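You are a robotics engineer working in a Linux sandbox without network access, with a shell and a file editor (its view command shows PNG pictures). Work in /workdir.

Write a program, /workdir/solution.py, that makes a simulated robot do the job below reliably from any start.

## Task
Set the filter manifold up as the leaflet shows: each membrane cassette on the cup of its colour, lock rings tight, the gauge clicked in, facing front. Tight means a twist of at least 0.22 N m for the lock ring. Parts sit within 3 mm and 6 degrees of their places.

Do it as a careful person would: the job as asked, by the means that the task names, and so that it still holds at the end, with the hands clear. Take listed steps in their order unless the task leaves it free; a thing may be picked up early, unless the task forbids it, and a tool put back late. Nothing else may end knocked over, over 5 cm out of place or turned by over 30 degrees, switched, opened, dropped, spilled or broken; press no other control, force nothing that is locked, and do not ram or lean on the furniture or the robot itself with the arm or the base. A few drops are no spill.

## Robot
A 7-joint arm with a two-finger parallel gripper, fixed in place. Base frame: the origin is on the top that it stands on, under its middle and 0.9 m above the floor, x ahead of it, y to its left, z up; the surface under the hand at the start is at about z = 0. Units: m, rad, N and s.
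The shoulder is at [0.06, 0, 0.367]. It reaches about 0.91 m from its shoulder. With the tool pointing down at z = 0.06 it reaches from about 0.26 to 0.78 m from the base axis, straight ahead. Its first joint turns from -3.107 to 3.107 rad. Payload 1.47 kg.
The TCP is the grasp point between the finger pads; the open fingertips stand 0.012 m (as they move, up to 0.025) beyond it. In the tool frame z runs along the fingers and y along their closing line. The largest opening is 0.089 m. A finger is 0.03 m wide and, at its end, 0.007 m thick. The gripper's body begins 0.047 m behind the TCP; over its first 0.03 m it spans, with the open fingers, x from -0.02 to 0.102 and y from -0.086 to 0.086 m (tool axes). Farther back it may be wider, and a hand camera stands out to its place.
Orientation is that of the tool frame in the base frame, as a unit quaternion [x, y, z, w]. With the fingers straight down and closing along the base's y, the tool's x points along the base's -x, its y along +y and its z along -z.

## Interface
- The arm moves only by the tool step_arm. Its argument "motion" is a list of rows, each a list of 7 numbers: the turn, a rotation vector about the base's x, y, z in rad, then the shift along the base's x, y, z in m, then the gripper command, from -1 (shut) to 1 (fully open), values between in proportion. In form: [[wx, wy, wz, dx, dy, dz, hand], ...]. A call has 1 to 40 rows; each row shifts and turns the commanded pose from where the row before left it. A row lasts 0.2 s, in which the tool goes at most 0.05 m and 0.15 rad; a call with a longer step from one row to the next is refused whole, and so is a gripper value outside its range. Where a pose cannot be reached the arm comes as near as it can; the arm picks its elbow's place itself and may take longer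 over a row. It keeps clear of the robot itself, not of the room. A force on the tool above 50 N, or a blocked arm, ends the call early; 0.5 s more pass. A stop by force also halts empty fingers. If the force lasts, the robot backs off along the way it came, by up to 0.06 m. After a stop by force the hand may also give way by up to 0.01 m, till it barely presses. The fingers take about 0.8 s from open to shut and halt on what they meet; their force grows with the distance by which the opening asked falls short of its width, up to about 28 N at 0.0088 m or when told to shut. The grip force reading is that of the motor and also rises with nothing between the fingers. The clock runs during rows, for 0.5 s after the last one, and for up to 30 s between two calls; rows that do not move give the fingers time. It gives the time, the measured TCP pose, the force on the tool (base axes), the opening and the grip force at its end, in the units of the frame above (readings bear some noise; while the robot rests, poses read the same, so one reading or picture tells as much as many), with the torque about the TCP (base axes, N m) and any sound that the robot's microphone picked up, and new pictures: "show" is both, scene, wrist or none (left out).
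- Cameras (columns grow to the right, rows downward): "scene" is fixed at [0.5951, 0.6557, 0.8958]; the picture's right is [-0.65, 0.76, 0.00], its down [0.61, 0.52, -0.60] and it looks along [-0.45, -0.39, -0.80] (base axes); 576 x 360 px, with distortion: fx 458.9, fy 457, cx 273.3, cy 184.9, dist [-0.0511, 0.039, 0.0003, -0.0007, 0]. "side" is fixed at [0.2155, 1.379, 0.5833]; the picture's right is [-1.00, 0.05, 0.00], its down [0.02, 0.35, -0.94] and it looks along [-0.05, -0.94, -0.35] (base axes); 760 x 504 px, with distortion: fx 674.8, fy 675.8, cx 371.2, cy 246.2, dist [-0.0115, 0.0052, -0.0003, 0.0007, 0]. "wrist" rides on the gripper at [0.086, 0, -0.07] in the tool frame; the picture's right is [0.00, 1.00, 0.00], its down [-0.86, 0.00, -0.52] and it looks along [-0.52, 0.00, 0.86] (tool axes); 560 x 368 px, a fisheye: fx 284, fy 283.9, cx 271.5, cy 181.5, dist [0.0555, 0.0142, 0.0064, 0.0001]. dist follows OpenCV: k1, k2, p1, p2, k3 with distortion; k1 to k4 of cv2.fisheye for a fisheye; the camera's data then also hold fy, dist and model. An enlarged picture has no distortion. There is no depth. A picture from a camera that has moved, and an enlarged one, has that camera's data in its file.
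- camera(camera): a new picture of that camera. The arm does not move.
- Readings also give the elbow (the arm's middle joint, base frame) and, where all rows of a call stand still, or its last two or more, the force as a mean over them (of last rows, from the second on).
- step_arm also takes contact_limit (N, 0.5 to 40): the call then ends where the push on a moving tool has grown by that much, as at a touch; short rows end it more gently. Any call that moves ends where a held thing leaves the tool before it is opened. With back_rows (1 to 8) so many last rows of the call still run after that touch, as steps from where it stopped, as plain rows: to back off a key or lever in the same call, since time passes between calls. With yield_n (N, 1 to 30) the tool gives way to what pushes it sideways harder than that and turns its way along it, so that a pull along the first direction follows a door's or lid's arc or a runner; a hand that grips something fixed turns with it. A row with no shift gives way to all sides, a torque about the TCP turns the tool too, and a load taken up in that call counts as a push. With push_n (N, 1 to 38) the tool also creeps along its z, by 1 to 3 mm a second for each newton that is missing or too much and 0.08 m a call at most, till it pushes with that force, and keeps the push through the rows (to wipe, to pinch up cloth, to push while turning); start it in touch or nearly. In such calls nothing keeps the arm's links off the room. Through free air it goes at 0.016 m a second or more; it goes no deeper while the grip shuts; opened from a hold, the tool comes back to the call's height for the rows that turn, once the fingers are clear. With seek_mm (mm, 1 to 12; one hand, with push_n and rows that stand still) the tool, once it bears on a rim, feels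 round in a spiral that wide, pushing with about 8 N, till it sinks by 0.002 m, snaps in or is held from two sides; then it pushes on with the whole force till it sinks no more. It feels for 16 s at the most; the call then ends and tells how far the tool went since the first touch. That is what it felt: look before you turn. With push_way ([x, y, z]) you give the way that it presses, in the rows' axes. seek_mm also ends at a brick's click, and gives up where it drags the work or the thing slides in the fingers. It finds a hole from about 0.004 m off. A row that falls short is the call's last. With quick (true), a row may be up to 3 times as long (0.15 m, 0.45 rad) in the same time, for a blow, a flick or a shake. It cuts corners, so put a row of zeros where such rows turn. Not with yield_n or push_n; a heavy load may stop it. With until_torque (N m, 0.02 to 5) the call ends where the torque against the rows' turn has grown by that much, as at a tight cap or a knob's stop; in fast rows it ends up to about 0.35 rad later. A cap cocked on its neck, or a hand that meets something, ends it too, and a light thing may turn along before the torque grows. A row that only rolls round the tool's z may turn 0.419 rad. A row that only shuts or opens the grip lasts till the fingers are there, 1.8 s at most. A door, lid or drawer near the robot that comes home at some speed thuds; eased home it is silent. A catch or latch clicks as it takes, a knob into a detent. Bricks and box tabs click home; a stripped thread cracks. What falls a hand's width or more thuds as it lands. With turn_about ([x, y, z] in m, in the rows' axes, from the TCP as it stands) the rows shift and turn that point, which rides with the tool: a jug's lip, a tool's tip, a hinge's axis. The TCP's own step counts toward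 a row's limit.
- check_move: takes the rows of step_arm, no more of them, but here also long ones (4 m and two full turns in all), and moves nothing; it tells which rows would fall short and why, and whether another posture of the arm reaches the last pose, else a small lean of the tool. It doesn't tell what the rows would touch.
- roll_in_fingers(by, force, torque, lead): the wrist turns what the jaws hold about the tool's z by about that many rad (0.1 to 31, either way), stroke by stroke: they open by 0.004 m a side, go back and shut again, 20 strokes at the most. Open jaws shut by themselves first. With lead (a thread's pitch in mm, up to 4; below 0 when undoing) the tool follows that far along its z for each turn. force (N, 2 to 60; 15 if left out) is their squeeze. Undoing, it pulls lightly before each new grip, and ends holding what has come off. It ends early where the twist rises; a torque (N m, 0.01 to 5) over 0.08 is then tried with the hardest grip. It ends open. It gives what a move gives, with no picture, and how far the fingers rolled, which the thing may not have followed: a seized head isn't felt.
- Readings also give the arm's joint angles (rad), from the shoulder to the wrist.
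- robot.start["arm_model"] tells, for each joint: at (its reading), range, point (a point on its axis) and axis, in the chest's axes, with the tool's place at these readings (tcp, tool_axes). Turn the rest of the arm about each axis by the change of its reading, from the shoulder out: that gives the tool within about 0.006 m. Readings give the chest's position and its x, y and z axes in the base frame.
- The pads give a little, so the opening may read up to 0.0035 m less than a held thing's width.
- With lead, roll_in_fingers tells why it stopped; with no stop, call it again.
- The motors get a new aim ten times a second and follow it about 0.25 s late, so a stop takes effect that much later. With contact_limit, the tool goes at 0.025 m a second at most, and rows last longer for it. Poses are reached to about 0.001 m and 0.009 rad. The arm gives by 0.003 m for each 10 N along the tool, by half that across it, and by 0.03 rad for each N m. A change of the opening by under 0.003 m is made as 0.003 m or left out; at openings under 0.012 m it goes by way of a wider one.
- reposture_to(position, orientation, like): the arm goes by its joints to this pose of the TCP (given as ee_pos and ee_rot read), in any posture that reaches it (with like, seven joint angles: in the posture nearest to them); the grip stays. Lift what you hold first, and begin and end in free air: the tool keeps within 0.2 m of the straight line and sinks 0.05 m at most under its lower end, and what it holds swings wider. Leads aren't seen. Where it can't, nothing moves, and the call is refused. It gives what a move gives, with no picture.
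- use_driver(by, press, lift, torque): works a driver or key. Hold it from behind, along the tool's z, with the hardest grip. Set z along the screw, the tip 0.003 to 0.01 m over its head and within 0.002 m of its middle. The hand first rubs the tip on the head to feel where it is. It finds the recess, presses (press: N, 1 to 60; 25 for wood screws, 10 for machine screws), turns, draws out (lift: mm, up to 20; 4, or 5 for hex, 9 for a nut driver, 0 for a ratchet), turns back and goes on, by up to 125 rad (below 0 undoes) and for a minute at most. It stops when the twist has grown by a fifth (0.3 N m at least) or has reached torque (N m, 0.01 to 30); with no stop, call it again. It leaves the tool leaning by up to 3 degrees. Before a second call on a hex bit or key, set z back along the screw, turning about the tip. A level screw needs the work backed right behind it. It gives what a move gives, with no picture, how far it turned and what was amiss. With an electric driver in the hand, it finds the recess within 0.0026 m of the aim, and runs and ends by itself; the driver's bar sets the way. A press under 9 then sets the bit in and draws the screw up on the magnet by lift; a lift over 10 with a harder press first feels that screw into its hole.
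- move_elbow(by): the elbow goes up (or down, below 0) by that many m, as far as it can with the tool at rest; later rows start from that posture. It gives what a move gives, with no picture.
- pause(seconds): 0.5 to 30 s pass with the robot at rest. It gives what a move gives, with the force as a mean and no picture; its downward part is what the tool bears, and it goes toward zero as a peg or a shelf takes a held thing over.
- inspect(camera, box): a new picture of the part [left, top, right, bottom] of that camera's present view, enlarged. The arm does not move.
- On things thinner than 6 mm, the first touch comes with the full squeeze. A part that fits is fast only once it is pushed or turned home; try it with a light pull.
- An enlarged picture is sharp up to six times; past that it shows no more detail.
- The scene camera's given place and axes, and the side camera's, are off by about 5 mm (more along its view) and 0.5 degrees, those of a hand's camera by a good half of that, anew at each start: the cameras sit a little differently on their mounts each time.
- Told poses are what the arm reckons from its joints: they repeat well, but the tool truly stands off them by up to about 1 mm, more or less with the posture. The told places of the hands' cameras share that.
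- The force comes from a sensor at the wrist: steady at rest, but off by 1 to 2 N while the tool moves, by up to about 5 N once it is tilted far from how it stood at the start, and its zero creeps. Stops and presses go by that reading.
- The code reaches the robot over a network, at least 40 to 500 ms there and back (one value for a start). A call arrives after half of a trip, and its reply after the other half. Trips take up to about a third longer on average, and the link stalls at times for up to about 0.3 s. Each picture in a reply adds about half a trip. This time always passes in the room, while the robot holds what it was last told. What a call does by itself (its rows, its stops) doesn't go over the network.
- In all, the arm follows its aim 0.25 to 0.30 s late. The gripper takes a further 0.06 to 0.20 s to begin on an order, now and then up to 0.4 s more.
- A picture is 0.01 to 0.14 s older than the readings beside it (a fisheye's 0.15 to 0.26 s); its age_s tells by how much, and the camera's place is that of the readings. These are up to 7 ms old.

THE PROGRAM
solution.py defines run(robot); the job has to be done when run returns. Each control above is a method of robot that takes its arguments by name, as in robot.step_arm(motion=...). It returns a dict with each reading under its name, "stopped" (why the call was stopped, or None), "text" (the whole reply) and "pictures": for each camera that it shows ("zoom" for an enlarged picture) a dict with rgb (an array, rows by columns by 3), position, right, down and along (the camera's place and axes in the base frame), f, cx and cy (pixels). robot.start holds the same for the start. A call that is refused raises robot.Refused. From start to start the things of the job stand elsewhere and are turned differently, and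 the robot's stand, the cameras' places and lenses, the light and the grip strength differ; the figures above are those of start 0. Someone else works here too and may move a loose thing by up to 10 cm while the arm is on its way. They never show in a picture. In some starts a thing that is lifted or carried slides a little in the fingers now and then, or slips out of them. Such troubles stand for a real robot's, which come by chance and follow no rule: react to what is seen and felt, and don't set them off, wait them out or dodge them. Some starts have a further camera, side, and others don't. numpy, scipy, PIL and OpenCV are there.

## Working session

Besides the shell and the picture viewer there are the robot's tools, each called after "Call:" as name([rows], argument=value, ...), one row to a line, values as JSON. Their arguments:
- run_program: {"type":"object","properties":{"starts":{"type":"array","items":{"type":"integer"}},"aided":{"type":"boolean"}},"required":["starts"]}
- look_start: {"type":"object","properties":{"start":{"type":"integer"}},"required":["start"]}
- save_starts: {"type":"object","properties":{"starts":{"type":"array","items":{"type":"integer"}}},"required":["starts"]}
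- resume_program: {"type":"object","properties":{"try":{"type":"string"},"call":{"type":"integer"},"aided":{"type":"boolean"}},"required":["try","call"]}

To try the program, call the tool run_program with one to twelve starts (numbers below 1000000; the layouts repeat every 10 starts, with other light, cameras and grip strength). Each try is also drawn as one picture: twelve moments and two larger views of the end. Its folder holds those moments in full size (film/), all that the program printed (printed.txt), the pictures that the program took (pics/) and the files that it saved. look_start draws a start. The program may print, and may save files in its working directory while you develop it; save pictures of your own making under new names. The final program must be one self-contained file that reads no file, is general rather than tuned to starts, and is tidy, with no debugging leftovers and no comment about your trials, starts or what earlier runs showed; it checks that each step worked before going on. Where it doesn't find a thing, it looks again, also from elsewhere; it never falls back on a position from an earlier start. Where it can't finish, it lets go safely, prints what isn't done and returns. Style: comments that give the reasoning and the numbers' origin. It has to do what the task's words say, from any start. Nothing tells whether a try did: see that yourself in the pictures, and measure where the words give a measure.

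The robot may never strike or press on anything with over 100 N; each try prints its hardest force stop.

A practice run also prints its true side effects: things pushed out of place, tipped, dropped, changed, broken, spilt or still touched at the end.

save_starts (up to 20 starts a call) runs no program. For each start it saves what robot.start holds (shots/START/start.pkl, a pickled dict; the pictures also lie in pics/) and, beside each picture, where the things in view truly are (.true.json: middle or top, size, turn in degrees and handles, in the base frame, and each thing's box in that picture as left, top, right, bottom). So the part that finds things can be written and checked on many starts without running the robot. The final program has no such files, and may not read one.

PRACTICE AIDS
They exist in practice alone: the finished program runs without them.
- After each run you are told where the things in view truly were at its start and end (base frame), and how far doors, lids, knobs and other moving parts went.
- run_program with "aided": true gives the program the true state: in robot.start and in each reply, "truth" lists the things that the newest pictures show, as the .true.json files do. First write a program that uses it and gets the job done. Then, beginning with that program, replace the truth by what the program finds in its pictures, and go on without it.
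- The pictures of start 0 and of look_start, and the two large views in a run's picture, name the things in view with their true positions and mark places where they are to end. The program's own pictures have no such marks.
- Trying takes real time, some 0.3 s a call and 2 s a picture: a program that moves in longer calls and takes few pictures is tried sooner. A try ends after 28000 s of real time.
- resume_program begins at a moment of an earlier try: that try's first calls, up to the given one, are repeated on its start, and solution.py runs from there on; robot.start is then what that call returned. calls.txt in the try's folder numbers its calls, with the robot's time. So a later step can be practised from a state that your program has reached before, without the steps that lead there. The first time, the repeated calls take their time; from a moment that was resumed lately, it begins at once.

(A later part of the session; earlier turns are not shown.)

```bash
cd /workdir; cat src/c_body.py src/d_arm.py
```

```text
# ---------------------------------------------------------------------------------------------
# Room to move.  The robot is a set of balls (x, y, z, radius), everything else boxes and drums.
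# The sizes are from the robot's description and from measuring it in the fixed cameras' pictures.
# ---------------------------------------------------------------------------------------------
FULL_OPENING = 0.0888
PAD_HALF_WIDTH, PAD_LENGTH, PAD_THICKNESS = 15 * MM, 38 * MM, 7 * MM
ARM_BALLS = [np.array(link) * MM for link in (
    [(0, 0, -80, 46), (0, 0, 0, 50), (0, -45, 0, 48)],
    [(0, -80, 0, 44), (0, -75, 55, 44), (0, -45, 100, 44), (0, -10, 140, 44), (0, 0, 195, 44)],
    [(15, 0, -45, 44), (52, 10, 0, 44), (52, -40, 0, 44)],
    [(0, -75, 0, 42), (-40, -70, 40, 40), (-77, -50, 80, 40), (-77, 0, 100, 40), (-77, 0, 165, 39)],
    [(0, 0, -120, 39), (0, 25, -70, 38), (0, 45, 0, 38)],
    [(0, 0, 0, 40), (-76, 0, -5, 41), (-76, 0, 50, 40)])]


@dataclass(eq=False)
class Solid:
    """A box with these half sizes, or a drum (radius, half height), to be kept `margin` clear."""
    frame: np.ndarray
    half: tuple
    margin: float = 2 * MM

    def distance(self, points):
        p = np.abs((points - self.frame[:3, 3]) @ self.frame[:3, :3])
        x, y, z = p[..., 0], p[..., 1], p[..., 2]
        over = [a - b for a, b in zip((np.hypot(x, y), z) if len(self.half) == 2 else (x, y, z), self.half)]
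        outside = np.sqrt(sum(np.maximum(o, 0) ** 2 for o in over))
        return outside + np.minimum(np.maximum.reduce(over), 0) - self.margin


def box(frame, low, high, margin=2 * MM):
    low, high = np.array(low, float), np.array(high, float)
    return Solid(frame @ pose(place=(low + high) / 2), tuple((high - low) / 2), margin)


def drum(frame, radius, low, high, margin=2 * MM):
    return Solid(frame @ pose(place=[0, 0, (low + high) / 2]), (radius, (high - low) / 2), margin)


# The stand: plate, foot, flange, column and mast, with the margins that the robot's controller keeps.
STAND = [box(pose(), (-0.14, -0.125, 0.064), (0.135, 0.215, 0.10), 5 * MM),
         drum(pose(), 0.11, 0, 0.064, 9 * MM),
         drum(pose(place=[0.06, 0, 0]), 0.063, 0.10, 0.112, 9 * MM),
         drum(pose(place=[0.06, 0, 0]), 0.047, 0.10, 0.30, 9 * MM),
         drum(pose(place=[-0.11, 0.175, 0]), 0.03, 0.10, 0.55, 15 * MM),
         drum(pose(place=[-0.11, 0.175, 0]), 0.08, 0.55, 0.85, 15 * MM)]
BENCH = box(pose(), (-3, -3, -1), (3, 3, 0), 1.9 * MM)


def fingertip(opening):
    """How far the fingertips stand beyond the TCP: they swing on 55 mm links, from 12 to 25 mm."""
    return np.sqrt(0.055 ** 2 - (opening / 2 - 0.009) ** 2) - 0.030


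def hand_balls(opening):
    """The gripper and its camera in the tool frame.  Corners that matter are balls of radius 0."""
    y, z = opening / 2 / MM, fingertip(opening) / MM
    finger = [(x, y + 3.5, z - back, 3.5) for x in (-11.5, -4, 4, 11.5) for back in (3.5, 14, 24, 34.5)]
    finger += [(x, y + out, z, 0) for x in (-15, -7, 0, 7, 15) for out in (0, 7)]
    finger += [(0, y + 7, z - back, 7) for back in (16, 28, 40)]
    finger += [(x, y + 14, z - back, 0) for x in (-7, 7) for back in (9, 24, 39)]
    finger += [(0, y + 10 + 9 * k, z - 44 - 10 * k, 9) for k in range(4)]
    finger += [(0, y / 2 + 36, z / 2 - 84, 10)]
    body = [(x, y, -57, 10) for x in (-12, 0, 12) for y in range(-42, 43, 14)]
    body += [(0, y, -78, 26) for y in (-27, 0, 27)] + [(0, y, -105, 33) for y in (-19, 19)]
    body += [(0, 0, -135, 41), (0, 0, -170, 40), (-40, 0, -92, 15), (-40, 0, -110, 15)]
    body += [(-55, y, z, 0) for y in (-18, 18) for z in (-80, -122)]
    camera = [(x, y, z, 0) for x, z in ((75, -76), (97, -63), (110, -85), (88, -98)) for y in (-13, 13)]
    camera += [(92.5, 0, -81, 14), (50, 0, -130, 7), (65, 0, -115, 7), (78, 0, -102, 7)]
    return np.r_[finger, np.array(finger) * [1, -1, 1, 1], body, camera] * MM


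def as_balls(points):
    return np.c_[points, np.zeros(len(points))]


def gap(centres, radii, solids, far=0.06):
    """The least distance of each set of balls (... x n x 3) from the solids, counted up to `far`."""
    least = np.full(centres.shape[:-2], far)
    middle = centres.mean(-2)
    spread = np.linalg.norm(centres - middle[..., None, :], axis=-1).max(-1) + radii.max()
    for solid in solids:
        near = solid.distance(middle) - spread < least
        if near.any():
            least[near] = np.minimum(least[near], (solid.distance(centres[near]) - radii).min(-1))
    return least


def hand_gap(tools, balls, solids):
    return gap(carry(tools, balls[:, :3]), balls[:, 3], solids)


def arm_gap(joints, balls, solids):
    """The least distance of the arm from the solids and from itself; `balls` ride on the tool."""
    frames = link_frames(joints)
    large = balls[(balls[:, 3] >= 9 * MM) & (balls[:, 2] > -0.15) & (balls[:, 3] != 10 * MM)]
    links = [(carry(frame, b[:, :3]), b[:, 3]) for frame, b in zip(frames[:6] + frames[7:], ARM_BALLS + [large])]

    def joined(*numbers):
        return (np.concatenate([links[i][0] for i in numbers], -2), np.concatenate([links[i][1] for i in numbers]))

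    least = gap(*joined(2, 3, 4, 5), solids)
    for (a, ra), (b, rb) in ((joined(0, 1), joined(4, 5, 6)), (joined(3, 4), joined(6))):
        apart = np.linalg.norm(a[..., :, None, :] - b[..., None, :, :], axis=-1) - ra[:, None] - rb
        least = np.minimum(least, apart.min((-1, -2)) - 6 * MM)
    return least


def crowding(distance, roomy):
    """A cost that is 0 from `roomy` on, 1 at a touch and infinite beyond it."""
    return np.where(distance < 0, np.inf, (1 - np.minimum(distance / roomy, 1)) ** 2)


def rough_postures(tools, now):
    """All postures for tool poses (... x 4 x 4) and their costs, with no regard to obstacles.

    The wrist is tried all round the tool's axis.  Near the stand only a wrist that is turned
    sideways or inward reaches; elsewhere the plain posture with the elbow up is the cheapest.
    """
    outward = np.einsum("...i,...ij->...j", tools[..., :3, 3] - SHOULDER, tools[..., :3, :3])
    last_joint = np.radians(np.arange(0, 360, 8)) - np.arctan2(outward[..., 1], outward[..., 0])[..., None]
    q = solve_joints(tools[..., None, :, :], last_joint).reshape(*tools.shape[:-2], 4 * 45, 7)
    cost = crowding(joint_room(q) - 0.03, 0.25)
    valid = np.isfinite(cost)
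    frames = link_frames(q[valid])
    cost[valid] += angle_between(frames[3][:, :3, 1], np.cross(UP, frames[4][:, :3, 3] - SHOULDER))
    cost[valid] += 0.15 * np.abs(q[valid][:, [2, 4]]).sum(1) + 0.1 * np.abs(q[valid] - now).max(1, initial=0)
    return q, cost


def posture_path(tools, balls, solids, now):
    """The best posture for a short move through `tools`, as (cost, joints at each pose)."""
    q, cost = rough_postures(tools[-1], now)
    order = np.argsort(cost)[:min(30, np.isfinite(cost).sum())]
    if not len(order):
        return np.inf, None
    path = [q[order]]
    for tool in tools[-2::-1]:
        path.insert(0, follow(np.nan_to_num(path[0]), tool))
    cost = cost[order] + crowding(joint_room(np.array(path)).min(0) - 0.02, 0.25)
    path = np.nan_to_num(path)
    cost += 0.5 * np.abs(np.diff(path[..., :6], axis=0)).max((0, 2), initial=0)
    cost += 2 * crowding(arm_gap(path, balls, solids).min(0), 0.03)
    return cost.min(), path[:, cost.argmin()]


def detours(start, goal):
    """Postures worth going by: both ends raised, and plain ones high over the bench."""
    nodes = []
    for joints in (start, goal):
        tool = link_frames(joints)[-1]
        bearing = np.arctan2(tool[1, 3], tool[0, 3] - SHOULDER[0])
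        nodes += [[bearing, -0.3, 0, bend, 0, np.pi + 0.3 - bend, joints[6]] for bend in (2.2, 2.5)]
        nodes += [[bearing, -0.45, 0, 2.3, *joints[4:]], [joints[0], joints[1] / 2, joints[2], 2.2, *joints[4:]]]
        for rise in (0.04, 0.08, 0.14, 0.22):
            postures, costs = rough_postures(shifted(tool, rise * UP), joints)
            if np.isfinite(costs).any():
                joints = min(postures[np.isfinite(costs)], key=lambda q: np.linalg.norm(q - joints))
                nodes.append(joints)
    return np.array(nodes)


def route(start, goal, balls, solids, floor, scatter=0.0):
    """Waypoints between two postures, joined by straight moves in joint space; None if there are none.

    It is the shortest way through a small graph of detours, to which `scatter` adds random ones.
    Away from its ends the hand keeps 25 mm from everything and above `floor`.
    """
    def room(joints):
        tools = link_frames(joints)[-1]
        lowest = (carry(tools, balls[:, :3])[..., 2] - balls[:, 3]).min(-1)
        return np.minimum(hand_gap(tools, balls, solids), arm_gap(joints, balls, solids)), lowest, tools[:, :3, 3]

    end_room, end_low, ends = room(np.array([start, goal]))

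    def clear(joints):
        free, lowest, places = room(joints)
        away = np.linalg.norm(places[:, None] - ends, axis=-1)
        aside = np.linalg.norm(places[:, None, :2] - ends[:, :2], axis=-1)
        needed = np.minimum(0.025, (np.minimum(end_room, 0.01) - 3 * MM + 0.1 * away).min(1))
        return (free >= needed) & (lowest >= np.minimum(floor, (end_low - 0.01 + aside).min(1)))

    def passable(a, b):
        steps = np.linspace(a, b, int(np.abs(b - a).max() / 0.035) + 2)
        return clear(steps[::8]).all() and clear(steps).all()

    nodes = detours(start, goal)
    if scatter:
        nodes = np.r_[nodes, np.random.default_rng().normal(np.tile(nodes, (4, 1)), scatter)]
    nodes = nodes[joint_room(nodes) > 0.02]
    nodes = [start, goal, *nodes[clear(nodes)]]
    queue, done = [(0.0, 0.0, [0])], set()
    while queue:
        _, length, path = heapq.heappop(queue)
        here = path[-1]
        if here in done or (len(path) > 1 and not passable(nodes[path[-2]], nodes[here])):
            continue
        if here == 1:
            return [nodes[i] for i in path[1:]]
        done.add(here)
        for i in set(range(len(nodes))) - done:
            so_far = length + np.abs(nodes[i] - nodes[here]).max() + 0.3
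            heapq.heappush(queue, (so_far + np.abs(goal - nodes[i]).max(), so_far, path + [i]))
    return None


# ---------------------------------------------------------------------------------------------
# The arm.
# ---------------------------------------------------------------------------------------------
class Arm:
    """Moves in absolute poses.  The robot's rows are relative, so the commanded pose is tracked."""

    def __init__(self, robot):
        self.robot = robot
        self.state = robot.start
        self.aim = self.tool
        self.opening = min(self.width, FULL_OPENING)
        self.at_rest = False
        self.holding = None  # the width of what the fingers hold
        self.heard = ""

    @property
    def tool(self):
        return pose(Rotation.from_quat(self.state["ee_rot"]).as_matrix(), self.state["ee_pos"])

    @property
    def joints(self):
        return np.array(self.state["joint angles"])

    @property
    def width(self):
        return self.state["grip_width"]

    def note(self, reply):
        """Take in a reply; False if the robot stopped early.  Fingers that close on mean a lost part."""
        self.state, self.at_rest = reply, False
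        self.heard += str(reply.get("heard") or "")
        if reply["stopped"]:
            self.aim = self.tool
        if self.holding and (self.width < self.holding - 7 * MM or "left the tool" in str(reply["stopped"])):
            raise Slipped("the part slipped out of the fingers")
        return not reply["stopped"]

    def rest(self):
        """Wait till the arm stands still: it follows 0.3 s late, and pictures are up to 0.26 s old."""
        if not self.at_rest:
            self.note(self.robot.pause(seconds=0.5))
            self.at_rest = True

    def rows(self, targets, step=np.inf, step_angle=np.inf):
        rows = []
        for start, end in zip([self.aim, *targets], targets):
            shift, spin = end[:3, 3] - start[:3, 3], rotation_vector(end[:3, :3] @ start[:3, :3].T)
            count = int(max(1, np.ceil(np.linalg.norm(shift) / step), np.ceil(np.linalg.norm(spin) / step_angle)))
            rows += [np.r_[spin / count, shift / count, 2 * self.opening / FULL_OPENING - 1].tolist()] * count
        return rows

    def move(self, *targets, step=0.03, step_angle=0.14, **limits):
        """Go straight through some poses, in rows of at most these steps; False if the robot stopped on the way."""
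        rows, self.aim = self.rows(targets, step, step_angle), targets[-1]
        return all(self.note(self.robot.step_arm(motion=rows[i:i + 40], **limits)) for i in range(0, len(rows), 40))

    def grip(self, opening):
        self.opening = float(np.clip(opening, 0, FULL_OPENING))
        self.move(self.aim)

    def reaches(self, targets):
        """Whether the controller can go straight through these poses from the present posture."""
        return "would fall short" not in self.robot.check_move(motion=self.rows(targets))["text"]

    def repose(self, joints):
        """Go to a posture by the joints; False if the controller refuses, as it may with a flipped wrist."""
        tool = link_frames(joints)[-1]
        try:
            reply = self.robot.reposture_to(position=tool[:3, 3].tolist(), like=joints.tolist(),
                                            orientation=Rotation.from_matrix(tool[:3, :3]).as_quat().tolist())
        except self.robot.Refused:
            return False
        self.aim = tool
        if not self.note(reply):
            raise Failed("the arm was stopped on its way")
        return True

    def glide(self, joints, leeway):
        """Take the tool the same way by plain rows, which is gentler.  The controller then places the elbow
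        itself, so this is done only where following the tool leads to within `leeway` of the posture."""
        count = int((np.abs(joints - self.joints) / np.r_[[0.2] * 6, 0.4]).max()) + 1
        tools, followed = link_frames(np.linspace(self.joints, joints, count + 1)[1:])[-1], self.joints
        for tool in tools:
            followed = follow(np.nan_to_num(followed), tool)
        if not (np.abs(followed - joints).max() < leeway and self.reaches(tools)):
            return False
        if not self.move(*tools):
            raise Failed("the arm was stopped on its way")
        return True

    def pass_through(self, waypoint):
        """Go straight to a posture; a part is carried gently, so that it isn't flung far if it slips.

        The controller does not see the room, so it gets legs so short that they leave it no choice of its own.
        """
        if self.holding and self.glide(waypoint, 0.5) and np.abs(waypoint - self.joints).max() < 0.35:
            return True
        legs = int((np.abs(waypoint - self.joints) / [1.2, 0.8, 1.2, 0.8, 1.6, 1.2, 6.2]).max()) + 1
        return all(self.repose(joints) or self.glide(joints, 1.0)
                   for joints in np.linspace(self.joints, waypoint, legs + 1)[1:])

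    def travel(self, goal, balls, solids, floor):
        """Go to a posture round the solids; False if there is no way or the robot would not take it."""
        for scatter in (0, 0.2, 0.4):
            waypoints = route(self.joints, goal, balls, solids, floor, scatter)
            if waypoints and all(self.pass_through(waypoint) for waypoint in waypoints):
                return True
        return False
```

```bash
cd /workdir; cat src/e_see.py src/f_parts.py
```

```text
# ---------------------------------------------------------------------------------------------
# Seeing.  Every part is made of turned shapes, so its outline in a picture is a few circles and
# wall lines.  Poses are found by how well the picture's edges run along that outline, which
# depends little on light or colour cast.
# ---------------------------------------------------------------------------------------------
class Lathe:
    """A turned shape, in mm: its section (r, z), the circles that show as edges, and its walls."""
    CELL = 0.25 * MM

    def __init__(self, section, rims, walls=(), frame=None):
        self.rims, self.walls = np.array(rims) * MM, np.array(walls).reshape(-1, 3) * MM
        self.frame = pose() if frame is None else frame
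        self.opaque = np.zeros((400, 128), np.uint8)
        if section:
            cells = np.round(np.array(section) * MM / self.CELL).astype(np.int32) + [0, 8]
            cv2.fillPoly(self.opaque, [cells], 1)
            self.opaque = cv2.erode(self.opaque, np.ones((3, 3), np.uint8))

    def outline(self, eye, spacing):
        """Points on the outline as seen from `eye`, and its direction at each, in the shape's frame."""
        points, along = [], []
        for radius, z in self.rims:
            a = np.linspace(0, 2 * np.pi, max(10, int(2 * np.pi * radius / spacing)), endpoint=False) + z / MM
            points.append(np.c_[radius * np.cos(a), radius * np.sin(a), np.full(len(a), z)])
            along.append(np.c_[-np.sin(a), np.cos(a), 0 * a])
        for radius, low, high in self.walls:
            if np.hypot(*eye[:2]) > radius:
                z = np.linspace(low, high, int((high - low) / spacing) + 3)[1:-1]
                for side in (-1, 1):
                    a = np.arctan2(eye[1], eye[0]) + side * np.arccos(radius / np.hypot(*eye[:2]))
                    points.append(np.c_[0 * z + radius * np.cos(a), 0 * z + radius * np.sin(a), z])
                    along.append(np.tile(UP, (len(z), 1)))
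        return np.concatenate(points), np.concatenate(along)

    def hides(self, points, eye):
        """Whether the shape stands between points and the eye, both in the shape's frame."""
        way = unit(eye - points)
        nearest = np.maximum(np.sum(([0, 0, 0.04] - points) * way, -1) - 0.05, 0)
        steps = points[:, None] + way[:, None] * (nearest[:, None] + np.arange(0.7, 100, 1.4) * MM)[..., None]
        column = np.minimum(np.hypot(steps[..., 0], steps[..., 1]) / self.CELL + 0.5, 127).astype(int)
        row = np.clip(steps[..., 2] / self.CELL + 8.5, 0, 399).astype(int)
        return self.opaque[row, column].any(1)


def blocks(solid, points, eye):
    """Whether a solid, taken as a box, stands between points and the eye."""
    half = np.array(solid.half if len(solid.half) == 3 else (solid.half[0], *solid.half))
    into = np.linalg.inv(solid.frame)
    start, end = carry(into, points), carry(into, np.atleast_2d(eye))
    way = end - start + 1e-12
    first, second = (-half - start) / way, (half - start) / way
    return np.maximum(np.minimum(first, second).max(1), 0) < np.minimum(np.maximum(first, second).min(1), 1)


def finger_boxes(tool, opening):
    """What the fingers hide from the wrist camera: pads, ribs and links, with 1 mm to spare."""
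    y, z = opening / 2 / MM, fingertip(opening) / MM
    sizes = [((-16, y - 0.5, z - 40), (16, y + 8, z + 1)), ((-9, y + 5, z - 50), (9, y + 16, z - 7)),
             ((-18, y - 4, z - 90), (18, y + 50, z - 38))]
    return [box(tool @ pose(turn(2, side)), np.array(low) * MM, np.array(high) * MM)
            for side in (0, np.pi) for low, high in sizes]


def sample(image, pixels):
    flat = pixels.reshape(-1, pixels.shape[-2], 2).astype(np.float32)
    return cv2.remap(image, flat, None, cv2.INTER_LINEAR).reshape(*pixels.shape[:-1], -1)


CAMERA_ON_TOOL = pose(turn(1, -0.5440) @ turn(2, np.pi / 2), [0.086, 0, -0.07])  # as the robot tells it


class View:
    """A picture of the wrist camera.  `mount` is how the camera truly sits, against its told place,
    and `screens` are the fixed things that block the view; both are kept up to date by their owners."""

    def __init__(self, picture, opening, mount, screens=()):
        self.rgb, self.mount, self.screens = picture["rgb"], mount, screens
        axes = np.column_stack([picture["right"], picture["down"], picture["along"]])
        self.told = pose(Rotation.from_matrix(axes).as_matrix(), picture["position"])
        self.tool = self.told @ np.linalg.inv(CAMERA_ON_TOOL)
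        self.focal = np.array([picture["f"], picture.get("fy", picture["f"])])
        self.centre = np.array([picture["cx"], picture["cy"]])
        self.fisheye = picture["dist"] if picture.get("model") == "fisheye" else None
        self.size = np.array(self.rgb.shape[1::-1])
        self.light = max(float(np.percentile(self.rgb[::4, ::4].max(2), 70)), 1.0)
        self.robot_parts = finger_boxes(self.tool, opening) + [STAND[0], STAND[3]]
        self.fields = {}

    @property
    def frame(self):
        return self.told @ self.mount

    @property
    def eye(self):
        return self.frame[:3, 3]

    def pixels(self, local):
        """Pixels of points that are given in the camera's axes."""
        x, y, z = local[..., 0], local[..., 1], local[..., 2]
        if self.fisheye is None:
            scale = 1 / np.maximum(z, 1e-4)
        else:
            aside = np.maximum(np.hypot(x, y), 1e-9)
            angle = np.minimum(np.arctan2(aside, z), 1.4)
            scale = angle * np.polyval([*self.fisheye[::-1], 1], angle ** 2) / aside
        return np.stack([x * scale, y * scale], -1) * self.focal + self.centre

    def project(self, points):
        frame = self.frame
        return self.pixels((points - frame[:3, 3]) @ frame[:3, :3])

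    def rays(self, pixels):
        """Directions, in the base frame, of pixels of a wide picture."""
        flat = (pixels - self.centre) / self.focal
        angle = bent = np.linalg.norm(flat, axis=-1, keepdims=True)
        for _ in range(12):
            angle = (angle + bent / np.polyval([*self.fisheye[::-1], 1], angle ** 2)) / 2
        return np.c_[unit(flat) * np.sin(angle), np.cos(angle)] @ self.frame[:3, :3].T

    def shows(self, points, border=3):
        pixels = self.project(points)
        seen = np.all((pixels > border) & (pixels < self.size - border), -1)
        for solid in [*self.robot_parts, *self.screens]:
            seen &= ~blocks(solid, points, self.eye)
        return seen

    def pixel_size(self, point):
        return np.linalg.norm(point - self.eye) / self.focal[0]

    def edges(self, blur):
        """The colour structure tensor as (strength, strength cos 2a, strength sin 2a) and its noise.

        Logarithms make the strength a contrast, the same in shade as in light.  Smoothing the
        tensor merges the two flanks of a thin line into one ridge along its middle.
        """
        if blur not in self.fields:
            image = cv2.GaussianBlur(np.log(self.rgb.astype(np.float32) + 25), (0, 0), 0.7 * blur)
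            gx, gy = (cv2.Sobel(image, cv2.CV_32F, *order, scale=blur / 8) for order in ((1, 0), (0, 1)))
            xx, yy, xy = (gx * gx).sum(2), (gy * gy).sum(2), (gx * gy).sum(2)
            tensor = cv2.GaussianBlur(np.dstack([xx + yy, xx - yy, 2 * xy]), (0, 0), 0.8 * blur)
            self.fields[blur] = tensor, max(6 * float(np.percentile(tensor[..., 0], 30)), 0.012 ** 2)
        return self.fields[blur]

    def grain(self, blur):
        """Edge directions alone: each clear edge counts as 1, whatever its contrast."""
        if ("grain", blur) not in self.fields:
            tensor, noise = self.edges(blur)
            self.fields["grain", blur] = tensor[..., 1:] / (tensor[..., :1] + noise)
        return self.fields["grain", blur]

    def outline(self, shape, frame, spacing, others=()):
        """The visible outline of a shape: points, their pixels' normals, and the visible share."""
        eye, found = self.eye, []
        for lathe in shape:
            at = frame @ lathe.frame
            points, along = lathe.outline(carry(np.linalg.inv(at), [eye])[0], spacing)
            found.append(np.c_[carry(at, points), along @ at[:3, :3].T])
        found = np.concatenate(found)
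        counts = []
        for group in ([(shape, frame)], others):
            for lathes, at in group:
                for lathe in lathes:
                    into = np.linalg.inv(at @ lathe.frame)
                    found = found[~lathe.hides(carry(into, found[:, :3]), carry(into, [eye])[0])]
            counts.append(len(found))
        points, along = np.hsplit(found[self.shows(found[:, :3])], 2)
        run = unit(self.project(points + 0.1 * MM * along) - self.project(points))
        return points, run[:, ::-1] * [1, -1], len(points) / max(counts[0], 1)


def match(views, shape, frame, offsets, step, others=()):
    """How well edges run along the outline for each offset of the pose: about 0 by chance, 1 at best.

    `step` is the offsets' spacing; edges are blurred to it, so that none is stepped over.
    """
    total, weight = np.zeros(len(offsets)), 0.0
    for view in views:
        size = view.pixel_size(frame[:3, 3])
        if np.any(np.abs(view.project(frame[:3, 3]) - view.size / 2) > view.size / 2 + 0.1 / size):
            continue
        points, normals, share = view.outline(shape, frame, 3 * MM + step, others)
        if share < 0.25:
            continue
        blur = float(2 ** (np.round(2 * np.log2(max(0.6 * step / size, 0.7))) / 2))
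        seen = view.frame
        local = ((points - seen[:3, 3]) @ seen[:3, :3])[None] + (offsets @ seen[:3, :3])[:, None]
        wanted = np.c_[normals[:, 0] ** 2 - normals[:, 1] ** 2, 2 * normals[:, 0] * normals[:, 1]]
        grain = sample(view.grain(blur), view.pixels(local.astype(np.float32)))
        total += share / size * np.einsum("opk,pk->o", grain, wanted) / len(points)
        weight += share / size
    return total / max(weight, 1e-9)


def grid(reach, step, axes=np.eye(3)[:2]):
    ticks = np.arange(-round(reach / step), round(reach / step) + 1) * step
    return np.stack(np.meshgrid(*[ticks] * len(axes), indexing="ij"), -1).reshape(-1, len(axes)) @ axes


def nudged(frame, change):
    """A pose shifted by change[:3] and turned about its own origin by the rotation vector change[3:]."""
    return pose(rotation(change[3:]) @ frame[:3, :3], frame[:3, 3] + change[:3])


def edge_marks(view, shape, frame, reach, others=()):
    """For each outline point the best edge within `reach` across it: (point in the shape's frame,
    normal, edge pixel, weight).  Nearer edges are preferred, as chamfers put rims side by side."""
    points, normals, _ = view.outline(shape, frame, 1.2 * MM, others)
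    if not len(points):
        return points, normals, normals, np.zeros(0)
    size = view.pixel_size(frame[:3, 3])
    tensor, noise = view.edges(1.4 if size < 0.5 * MM else 0.7)
    span = np.ceil(max(reach / size, 1.5))
    across = np.arange(-span - 0.5, span + 0.6, 0.5)
    pixels = view.project(points)
    t = sample(tensor, pixels[:, None] + normals[:, None] * across[:, None])
    nx, ny = normals.T[:, :, None]
    aligned = np.maximum(t[..., 1] * (nx ** 2 - ny ** 2) + t[..., 2] * 2 * nx * ny, 0)
    left, middle, right = np.sqrt(aligned[:, :-2]), np.sqrt(aligned[:, 1:-1]), np.sqrt(aligned[:, 2:])
    peak = (middle >= left) & (middle > right) & (aligned[:, 1:-1] > 0.6 * t[:, 1:-1, 0])
    rows, best = np.arange(len(points)), np.argmax(peak * middle * np.exp(-(across[1:-1] / span) ** 2 * 1.5), 1)
    left, middle, right, peak = (a[rows, best] for a in (left, middle, right, peak))
    found = across[1:-1][best] + peak * 0.25 * (right - left) / np.maximum(2 * middle - left - right, 1e-9)
    weight = peak * middle ** 2 / (middle ** 2 + noise)
    return carry(np.linalg.inv(frame), points), normals, pixels + normals * found[:, None], weight


def edge_misses(view, frame, marks):
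    """Weighted distances of marked edges from the outline at this pose, in mm on the part."""
    points, normals, pixels, weight = marks
    miss = np.sum((view.project(carry(frame, points)) - pixels) * normals, 1)
    return miss * weight * view.pixel_size(frame[:3, 3]) / MM


def refine(views, shape, frame, spread, others=()):
    """Fit a pose to the edges.  `spread` (6 x n) spans its freedom, each column as long as is likely.

    Returns the pose and the share of its visible outline that has an edge on it.  The edges' errors
    of about 0.1 mm go together, so however many there are, they count as three measurements.
    """
    change = np.zeros(spread.shape[1])
    for reach in (1.2, 0.7, 0.5):
        marks = [edge_marks(view, shape, nudged(frame, spread @ change), reach * MM, others) for view in views]
        weights = np.concatenate([m[3] for m in marks])

        def misses(x):
            return np.concatenate([edge_misses(v, nudged(frame, spread @ x), m) for v, m in zip(views, marks)])

        scale = reach / 3
        worth = np.sqrt(3 / (weights @ weights + 1)) / 0.1
        change = least_squares(lambda x: np.r_[worth * scale * np.arctan(misses(x) / scale), x], change, max_nfev=12).x
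    on_edge = weights * (np.abs(misses(change)) < 0.3 * weights)
    return nudged(frame, spread @ change), on_edge.sum() / max(len(weights), 30)


def freedom(aside, up, tilt, spin=0.0):
    """A spread for `refine`: mm along the bench and upward, rad about level axes and the upright one."""
    spread = np.diag([aside * MM, aside * MM, up * MM, tilt, tilt, spin])
    return spread[:, spread.any(0)]


def climb(views, shape, frame, steps, axes=np.eye(3)[:2], others=()):
    """The best match near a pose, from searches of (reach, step) in mm in turn; returns (score, pose)."""
    for reach, step in np.array(steps) * MM:
        offsets = grid(reach, step, axes)
        scores = match(views, shape, frame, offsets, step, others)
        frame = shifted(frame, offsets[np.argmax(scores - 0.1 * np.linalg.norm(offsets, axis=1))])
    return scores.max(), frame


def paint(views, shape, frame, circles, at=None):
    """Hue, saturation and brightness (the picture's light parts count as 1) on circles of a shape."""
    found = [np.zeros((0, 3))]
    for view in views:
        points = view.outline([Lathe(None, circles, frame=at)], frame, 2 * MM, [(shape, frame)])[0]
        if len(points):
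            rgb = sample(view.rgb, view.project(points)[None]).astype(np.float32)
            found.append(cv2.cvtColor(rgb / view.light, cv2.COLOR_RGB2HSV)[0])
    return np.concatenate(found)


# ---------------------------------------------------------------------------------------------
# The parts, measured in enlarged pictures.  Each has its origin under its foot and z up its axis.
# ---------------------------------------------------------------------------------------------
SUPPORT_SHAPE = [Lathe([(0, 0), (5, 0), (5, 14), (16, 14), (16, 34), (14, 34), (12.8, 32.8), (12.8, 30), (0, 30)],
                       [(16.1, 34.1), (13.9, 34.1), (12.9, 33), (12.9, 29.9), (16.1, 14.9), (5, 1)],
                       [(16.1, 15, 34), (5, 1, 14)])]
CASSETTE_SHAPE = [Lathe([(0, 0), (12.5, 0), (12.5, 10.3), (11.8, 11), (0, 11)],
                        [(9.07, 11.2), (12.52, 10.15), (12.53, 0.6)], [(12.53, 0.6, 10)])]
# A funnel is clear, but only the near halves of its lines show well, and the top one all round.
FUNNEL_SECTION = [(0, 0), (18.5, 0), (18.5, 9), (14.5, 9), (14.5, 66), (0, 66)]
FUNNEL_RIMS = [(18.55, 0.85), (18.65, 9.5), (14.6, 74.7)]
FUNNEL_SHAPE = [Lathe(FUNNEL_SECTION, FUNNEL_RIMS + [(14.8, 25.9 + 9 * k) for k in range(6)], [(14.6, 10, 75)])]
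FUNNEL_SILHOUETTE = [Lathe(FUNNEL_SECTION, FUNNEL_RIMS, [(14.6, 10, 75), (18.6, 0, 9)])]
RING_SHAPE = [Lathe([(22, 0), (26, 0), (26, 30), (25, 31), (15.2, 31), (15.2, 25), (22, 25)],
                    [(26, 30.1), (15.2, 30.55), (25.85, 0), (21.5, 1)], [(26, 0, 30)])]
GAUGE_SHAPE = [Lathe([(0, 0), (4, 0), (4, 12), (8, 12), (8, 24), (0, 24)],
                     [(4, 0), (8, 12.2)], [(4, 0, 12), (7.9, 12, 23)]),
               Lathe([(0, 0), (19, 0), (20, 1), (20, 19), (19, 20), (0, 20)], [(19.05, 0), (20, 19.05), (18, 20.25)],
                     [(20, 1, 19)], pose(turn(0, np.pi / 2), [0, 10 * MM, 43 * MM]))]
CUP_SHAPE = [Lathe([(0, 47), (21, 47), (21, 75), (18, 75), (16.5, 73.3), (16.5, 62.7), (7, 62.7), (5.6, 61), (0, 61)],
                   [(21.1, 74.5), (18, 74.9), (16.5, 73.3), (6.95, 62.85), (5.5, 61.2), (21.2, 61.2), (21.2, 47.4)],
                   [(21.2, 48, 74)])]
PORT_SHAPE = [Lathe([(4.2, 38), (9, 38), (9, 54), (5.7, 54), (4.2, 52.5)],
                    [(9, 53.5), (5.6, 54), (4.4, 52.6)], [(9, 42, 53)])]
YAWS = np.radians(range(0, 360, 15))
SPINS = pose(turn(2, YAWS))


def drums(*sizes, frame=pose()):
    return [drum(frame, *np.array(size) * MM) for size in sizes]


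def placed(things, frame):
    """Copies of lathes or solids whose frames were given in `frame`."""
    copies = [copy.copy(thing) for thing in things]
    for thing in copies:
        thing.frame = frame @ thing.frame
    return copies


@dataclass(frozen=True)
class Hold:
    """A way to hold a part, in mm: the width between the pads, the stretch of the part's axis beside
    which they may bear, and the hand's turn about that axis (for a part that isn't round)."""
    width: float
    band: tuple
    spin: float = 0.0


@dataclass(eq=False)
class Kind:
    """A kind of part.  Heights are those of its foot above the bench, in mm."""
    name: str
    shape: list
    bulk: list
    skin: list  # circles on its surface at which its shade is read
    shades: tuple
    holds: tuple
    rests: tuple  # the ways it can lie on the bench, the upright one first if it has one
    seat: float  # when fitted
    release: float  # when let go: the pads can't follow a support or cassette into its recess
    entry: float  # when just clear of what it goes into or over
    clarity: float  # the least share of its outline that shows as an edge in an enlarged picture
    in_rack: float = 0  # in a hole of the rack; 0 if it has no stem

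    @property
    def rough(self):
        """Its shape in a wide picture, in which a funnel's lines are too fine to show."""
        return FUNNEL_SILHOUETTE if self.shape is FUNNEL_SHAPE else self.shape

    @cached_property
    def corners(self):
        """Points round the ends and the middle of each of its drums."""
        a = np.radians(range(0, 360, 30))
        ring = np.concatenate([np.c_[np.cos(a), np.sin(a), 0 * a + z] for z in (-1, 0, 1)])
        return np.concatenate([carry(d.frame, ring * np.array(d.half)[[0, 0, 1]]) for d in self.bulk])

    @cached_property
    def middle(self):
        return np.array([0, 0, self.corners[:, 2].max() / 2])

    @cached_property
    def size(self):
        return np.linalg.norm(self.corners - self.middle, axis=1).max()

    def resting(self, axes):
        """The pose with these axes in which it touches the bench and has its middle over the origin."""
        return pose(axes, [*-(axes @ self.middle)[:2], -(self.corners @ axes.T)[:, 2].min()])

    @cached_property
    def standing(self):
        """The poses in which it stands upright over the origin, on the bench or in the rack."""
        return list(pose(turn(2, YAWS[:12] if len(self.holds) > 1 else [0]), self.in_rack * MM * UP))

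    @cached_property
    def lying(self):
        """The other poses in which it can rest over the origin."""
        return [self.resting(turn(2, yaw) @ axes) for axes in self.rests if axes[2, 2] < 0.99
                for yaw in (YAWS if axes[2, 2] > -0.99 else [0])]


def leans(*degrees):
    return tuple(turn(1, np.radians(degrees)))


COLOURS = {"red": 0, "yellow": 45, "blue": 220}  # hues in degrees
SUPPORT = Kind("support", SUPPORT_SHAPE, drums((5, 0, 14), (16, 14, 34)), [(15, 34.1), (16.1, 24)], ("grey", "light"),
               (Hold(32, (14, 34)),), leans(52, 90, 180), seat=49, release=56, entry=75, clarity=0.55, in_rack=6)
CASSETTE = Kind("cassette", CASSETTE_SHAPE, drums((12.5, 0, 11)), [(11, 11.1), (12.6, 5)], tuple(COLOURS),
                (Hold(25, (0.5, 10.5)),), leans(0, 90, 180), seat=79, release=82.2, entry=83, clarity=0.6)
FUNNEL = Kind("funnel", FUNNEL_SHAPE, drums((18.5, 0, 9), (14.4, 9, 75)), [(14.4, 40)], ("grey", "light"),
              (Hold(29, (13, 74)),), leans(0, 93.5, 180), seat=83.5, release=84.5, entry=90, clarity=0.38)
RING = Kind("lock ring", RING_SHAPE, drums((26, 0, 31)), [(20.5, 31.1), (26.1, 15)], ("dark", "grey"),
            (Hold(52, (1, 30)),), leans(0, 90, 180), seat=69, release=75, entry=159, clarity=0.5)
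GAUGE = Kind("gauge", GAUGE_SHAPE, drums((4, 0, 12), (8, 12, 24)) + drums((20, 0, 20), frame=GAUGE_SHAPE[1].frame),
             [(8.1, 18)], ("dark", "grey", "light", "yellow", "red"),
             tuple(Hold(*((40, (37, 49)) if k % 2 else (20, (26, 60))), k * np.pi / 2) for k in range(4)),
             (turn(0, np.pi / 2), *leans(112)), seat=42, release=42, entry=54, clarity=0.48, in_rack=8)
ORDER = (SUPPORT, CASSETTE, FUNNEL, RING, GAUGE)  # the leaflet's steps
MANIFOLD_BULK = [box(pose(), np.array(low) * MM, np.array(high) * MM) for low, high in (
    ((-155, -16, 0), (155, 16, 44)), ((-175, -5, 20), (-155, 5, 38)),
    ((-138, -48, 0), (-112, 48, 18)), ((112, -48, 0), (138, 48, 18)))]
CUP_SPACING, PORT_OFFSET = 90 * MM, 142 * MM
HOLE_SPACING, RACK_WIDTH, RACK_HEIGHT = 60 * MM, 52 * MM, 20 * MM


@dataclass(eq=False)
class Part:
    kind: Kind
    frame: np.ndarray
    shade: str

    @property
    def middle(self):
        return carry(self.frame, [self.kind.middle])[0]


@dataclass(eq=False)
class Seat:
    """A cup (named by its colour) or the gauge's port, and the kinds of part that have been fitted on it."""
    name: str
    frame: np.ndarray
    stack: list = field(default_factory=list)
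    fast: bool = False  # its ring is tight, or its gauge clicked in

    def place_of(self, height):
        return shifted(self.frame, height * MM * UP)

    def fitted(self, kind):
        """The pose of a part on it.  A ring rests on its thread until it is screwed down."""
        return self.place_of(kind.release if kind is RING and not self.fast else kind.seat)

    def takes(self, part):
        """Whether a part sits right.  Of the task's 3 mm and 6 degrees, some is kept for the error of measuring."""
        kind, local = part.kind, np.linalg.inv(self.frame) @ part.frame
        askew = max(angle_between(local[:3, axis], np.eye(3)[axis]) for axis in ((1, 2) if kind is GAUGE else (2,)))
        return (askew < np.radians(4.5) and np.hypot(*local[:2, 3]) < 2.6 * MM
                and kind.seat - 2.4 < local[2, 3] / MM < (kind.release if kind is RING else kind.seat) + 2.4
                and all(earlier in self.stack for earlier in ORDER[:ORDER.index(kind)] if kind is not GAUGE)
                and (kind is not CASSETTE or part.shade == self.name))

    @property
    def span(self):
        """The heights between which it shows, with what is on it."""
        tops = [kind.seat * MM + 2 * kind.middle[2] for kind in self.stack]
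        return (0.038, max([0.054, *tops])) if self.name == "port" else (0.047, max([0.075, *tops]))

    @property
    def middle(self):
        return self.frame[:3, 3] + np.mean(self.span) * UP

    @property
    def size(self):
        return np.hypot(np.ptp(self.span) / 2, 0.021 if self.stack or self.name != "port" else 0.01)

    @property
    def shape(self):
        into = np.linalg.inv(self.frame)
        own = PORT_SHAPE if self.name == "port" else CUP_SHAPE
        return own + [lathe for kind in self.stack for lathe in placed(kind.shape, into @ self.fitted(kind))]

    @property
    def solids(self):
        own = drums((9, 40, 54) if self.name == "port" else (21.2, 40, 75), frame=self.frame)
        return own + [solid for kind in self.stack for solid in placed(kind.bulk, self.fitted(kind))]


class Fence:
    """The room in which the hand may move.  The shelf over the back of the bench is out of the camera's
    sight, so the hand keeps to the convex hull of the work (plus its own 0.17 m) and 0.55 m round the column."""
    WAYS = turn(2, np.radians(range(0, 360, 15)))[:, :, 0]

    def __init__(self, points):
        self.reach = np.max([self.WAYS @ SHOULDER + 0.55] + [self.WAYS @ point + 0.17 for point in points], 0)

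    def distance(self, points):
        return (self.reach - points @ self.WAYS.T).min(-1)


class Bench:
    """What is known of the bench.  The manifold's x points to its port, and its front is on its -y side."""

    def __init__(self):
        self.leaflets, self.seats, self.loose = [], [], []
        self.holes = []  # places on the bench under the rack's holes
        self.places = []  # wherever a thing of the job is or has been
        self.fixtures = []  # the manifold's body and the rack
        self.screens = []  # the fixtures and the leaflets
        self.bare = np.zeros((0, 4))  # spots of empty bench, with the room round each

    def update(self):
        """Work out the fixtures anew.  The rack is known piece by piece from its holes."""
        self.fixtures = placed(MANIFOLD_BULK, self.seats[1].frame) if self.seats else []
        for hole in self.holes:
            nearest = sorted(self.holes, key=lambda other: np.linalg.norm(other - hole))[:2]
            half = np.array([HOLE_SPACING, RACK_WIDTH, RACK_HEIGHT]) / 2
            self.fixtures.append(Solid(pose(in_line(nearest)[:3, :3], hole + half * UP), tuple(half)))
        self.screens[:] = self.fixtures + self.leaflets

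    def set_manifold(self, places, names):
        """Note where the cups and, last, the port are."""
        known = {seat.name: seat for seat in self.seats}
        self.seats = [known.get(name) or Seat(name, pose()) for name in names]
        for seat, place in zip(self.seats, places):
            seat.frame = pose(in_line(places[:3])[:3, :3], place)
        self.places += list(places)
        self.update()

    def add(self, part):
        self.loose.append(part)
        self.places.append(part.middle)
        hole = part.frame[:3, 3] * [1, 1, 0]
        if part.frame[2, 2] > 0.99 and abs(part.frame[2, 3] / MM - part.kind.in_rack) < 3 < part.kind.in_rack:
            self.holes = [other for other in self.holes if np.linalg.norm(other - hole) > HOLE_SPACING / 2] + [hole]
            self.update()

    def seats_for(self, kind):
        return self.seats[3:] if kind is GAUGE else self.seats[:3]

    def steps_left(self):
        """The (kind, seat) that are still to do, in the leaflet's order."""
        return [(kind, seat) for kind in ORDER for seat in self.seats_for(kind)
                if kind not in seat.stack or kind in (RING, GAUGE) and not seat.fast]

    def missing(self, kind):
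        """How many parts of a kind are neither fitted nor known to lie somewhere."""
        known = sum(kind in seat.stack for seat in self.seats) + sum(part.kind is kind for part in self.loose)
        return max((1 if kind is GAUGE else 3) - known, 0)

    def shades_sought(self, kind):
        """The shades that a missing part can have: there is one cassette of each colour."""
        known = [part.shade for part in self.loose] + [seat.name for seat in self.seats if kind in seat.stack]
        return [name for name in kind.shades if kind is not CASSETTE or name not in known]

    def things(self, without=None):
        return (self.screens + [solid for seat in self.seats for solid in seat.solids]
                + [solid for part in self.loose if part is not without for solid in placed(part.kind.bulk, part.frame)])

    def solids(self, without=None):
        return self.things(without) + STAND + [BENCH, Fence(self.places)]

    def shapes(self, near, without=None):
        """The (shape, frame) that may hide something at a point, but for the one in the frame `without`."""
        shapes = [(seat.shape, seat.frame) for seat in self.seats] + [(p.kind.shape, p.frame) for p in self.loose]
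        return [(shape, frame) for shape, frame in shapes
                if frame is not without and np.linalg.norm((frame[:3, 3] - near)[:2]) < 0.11]
```

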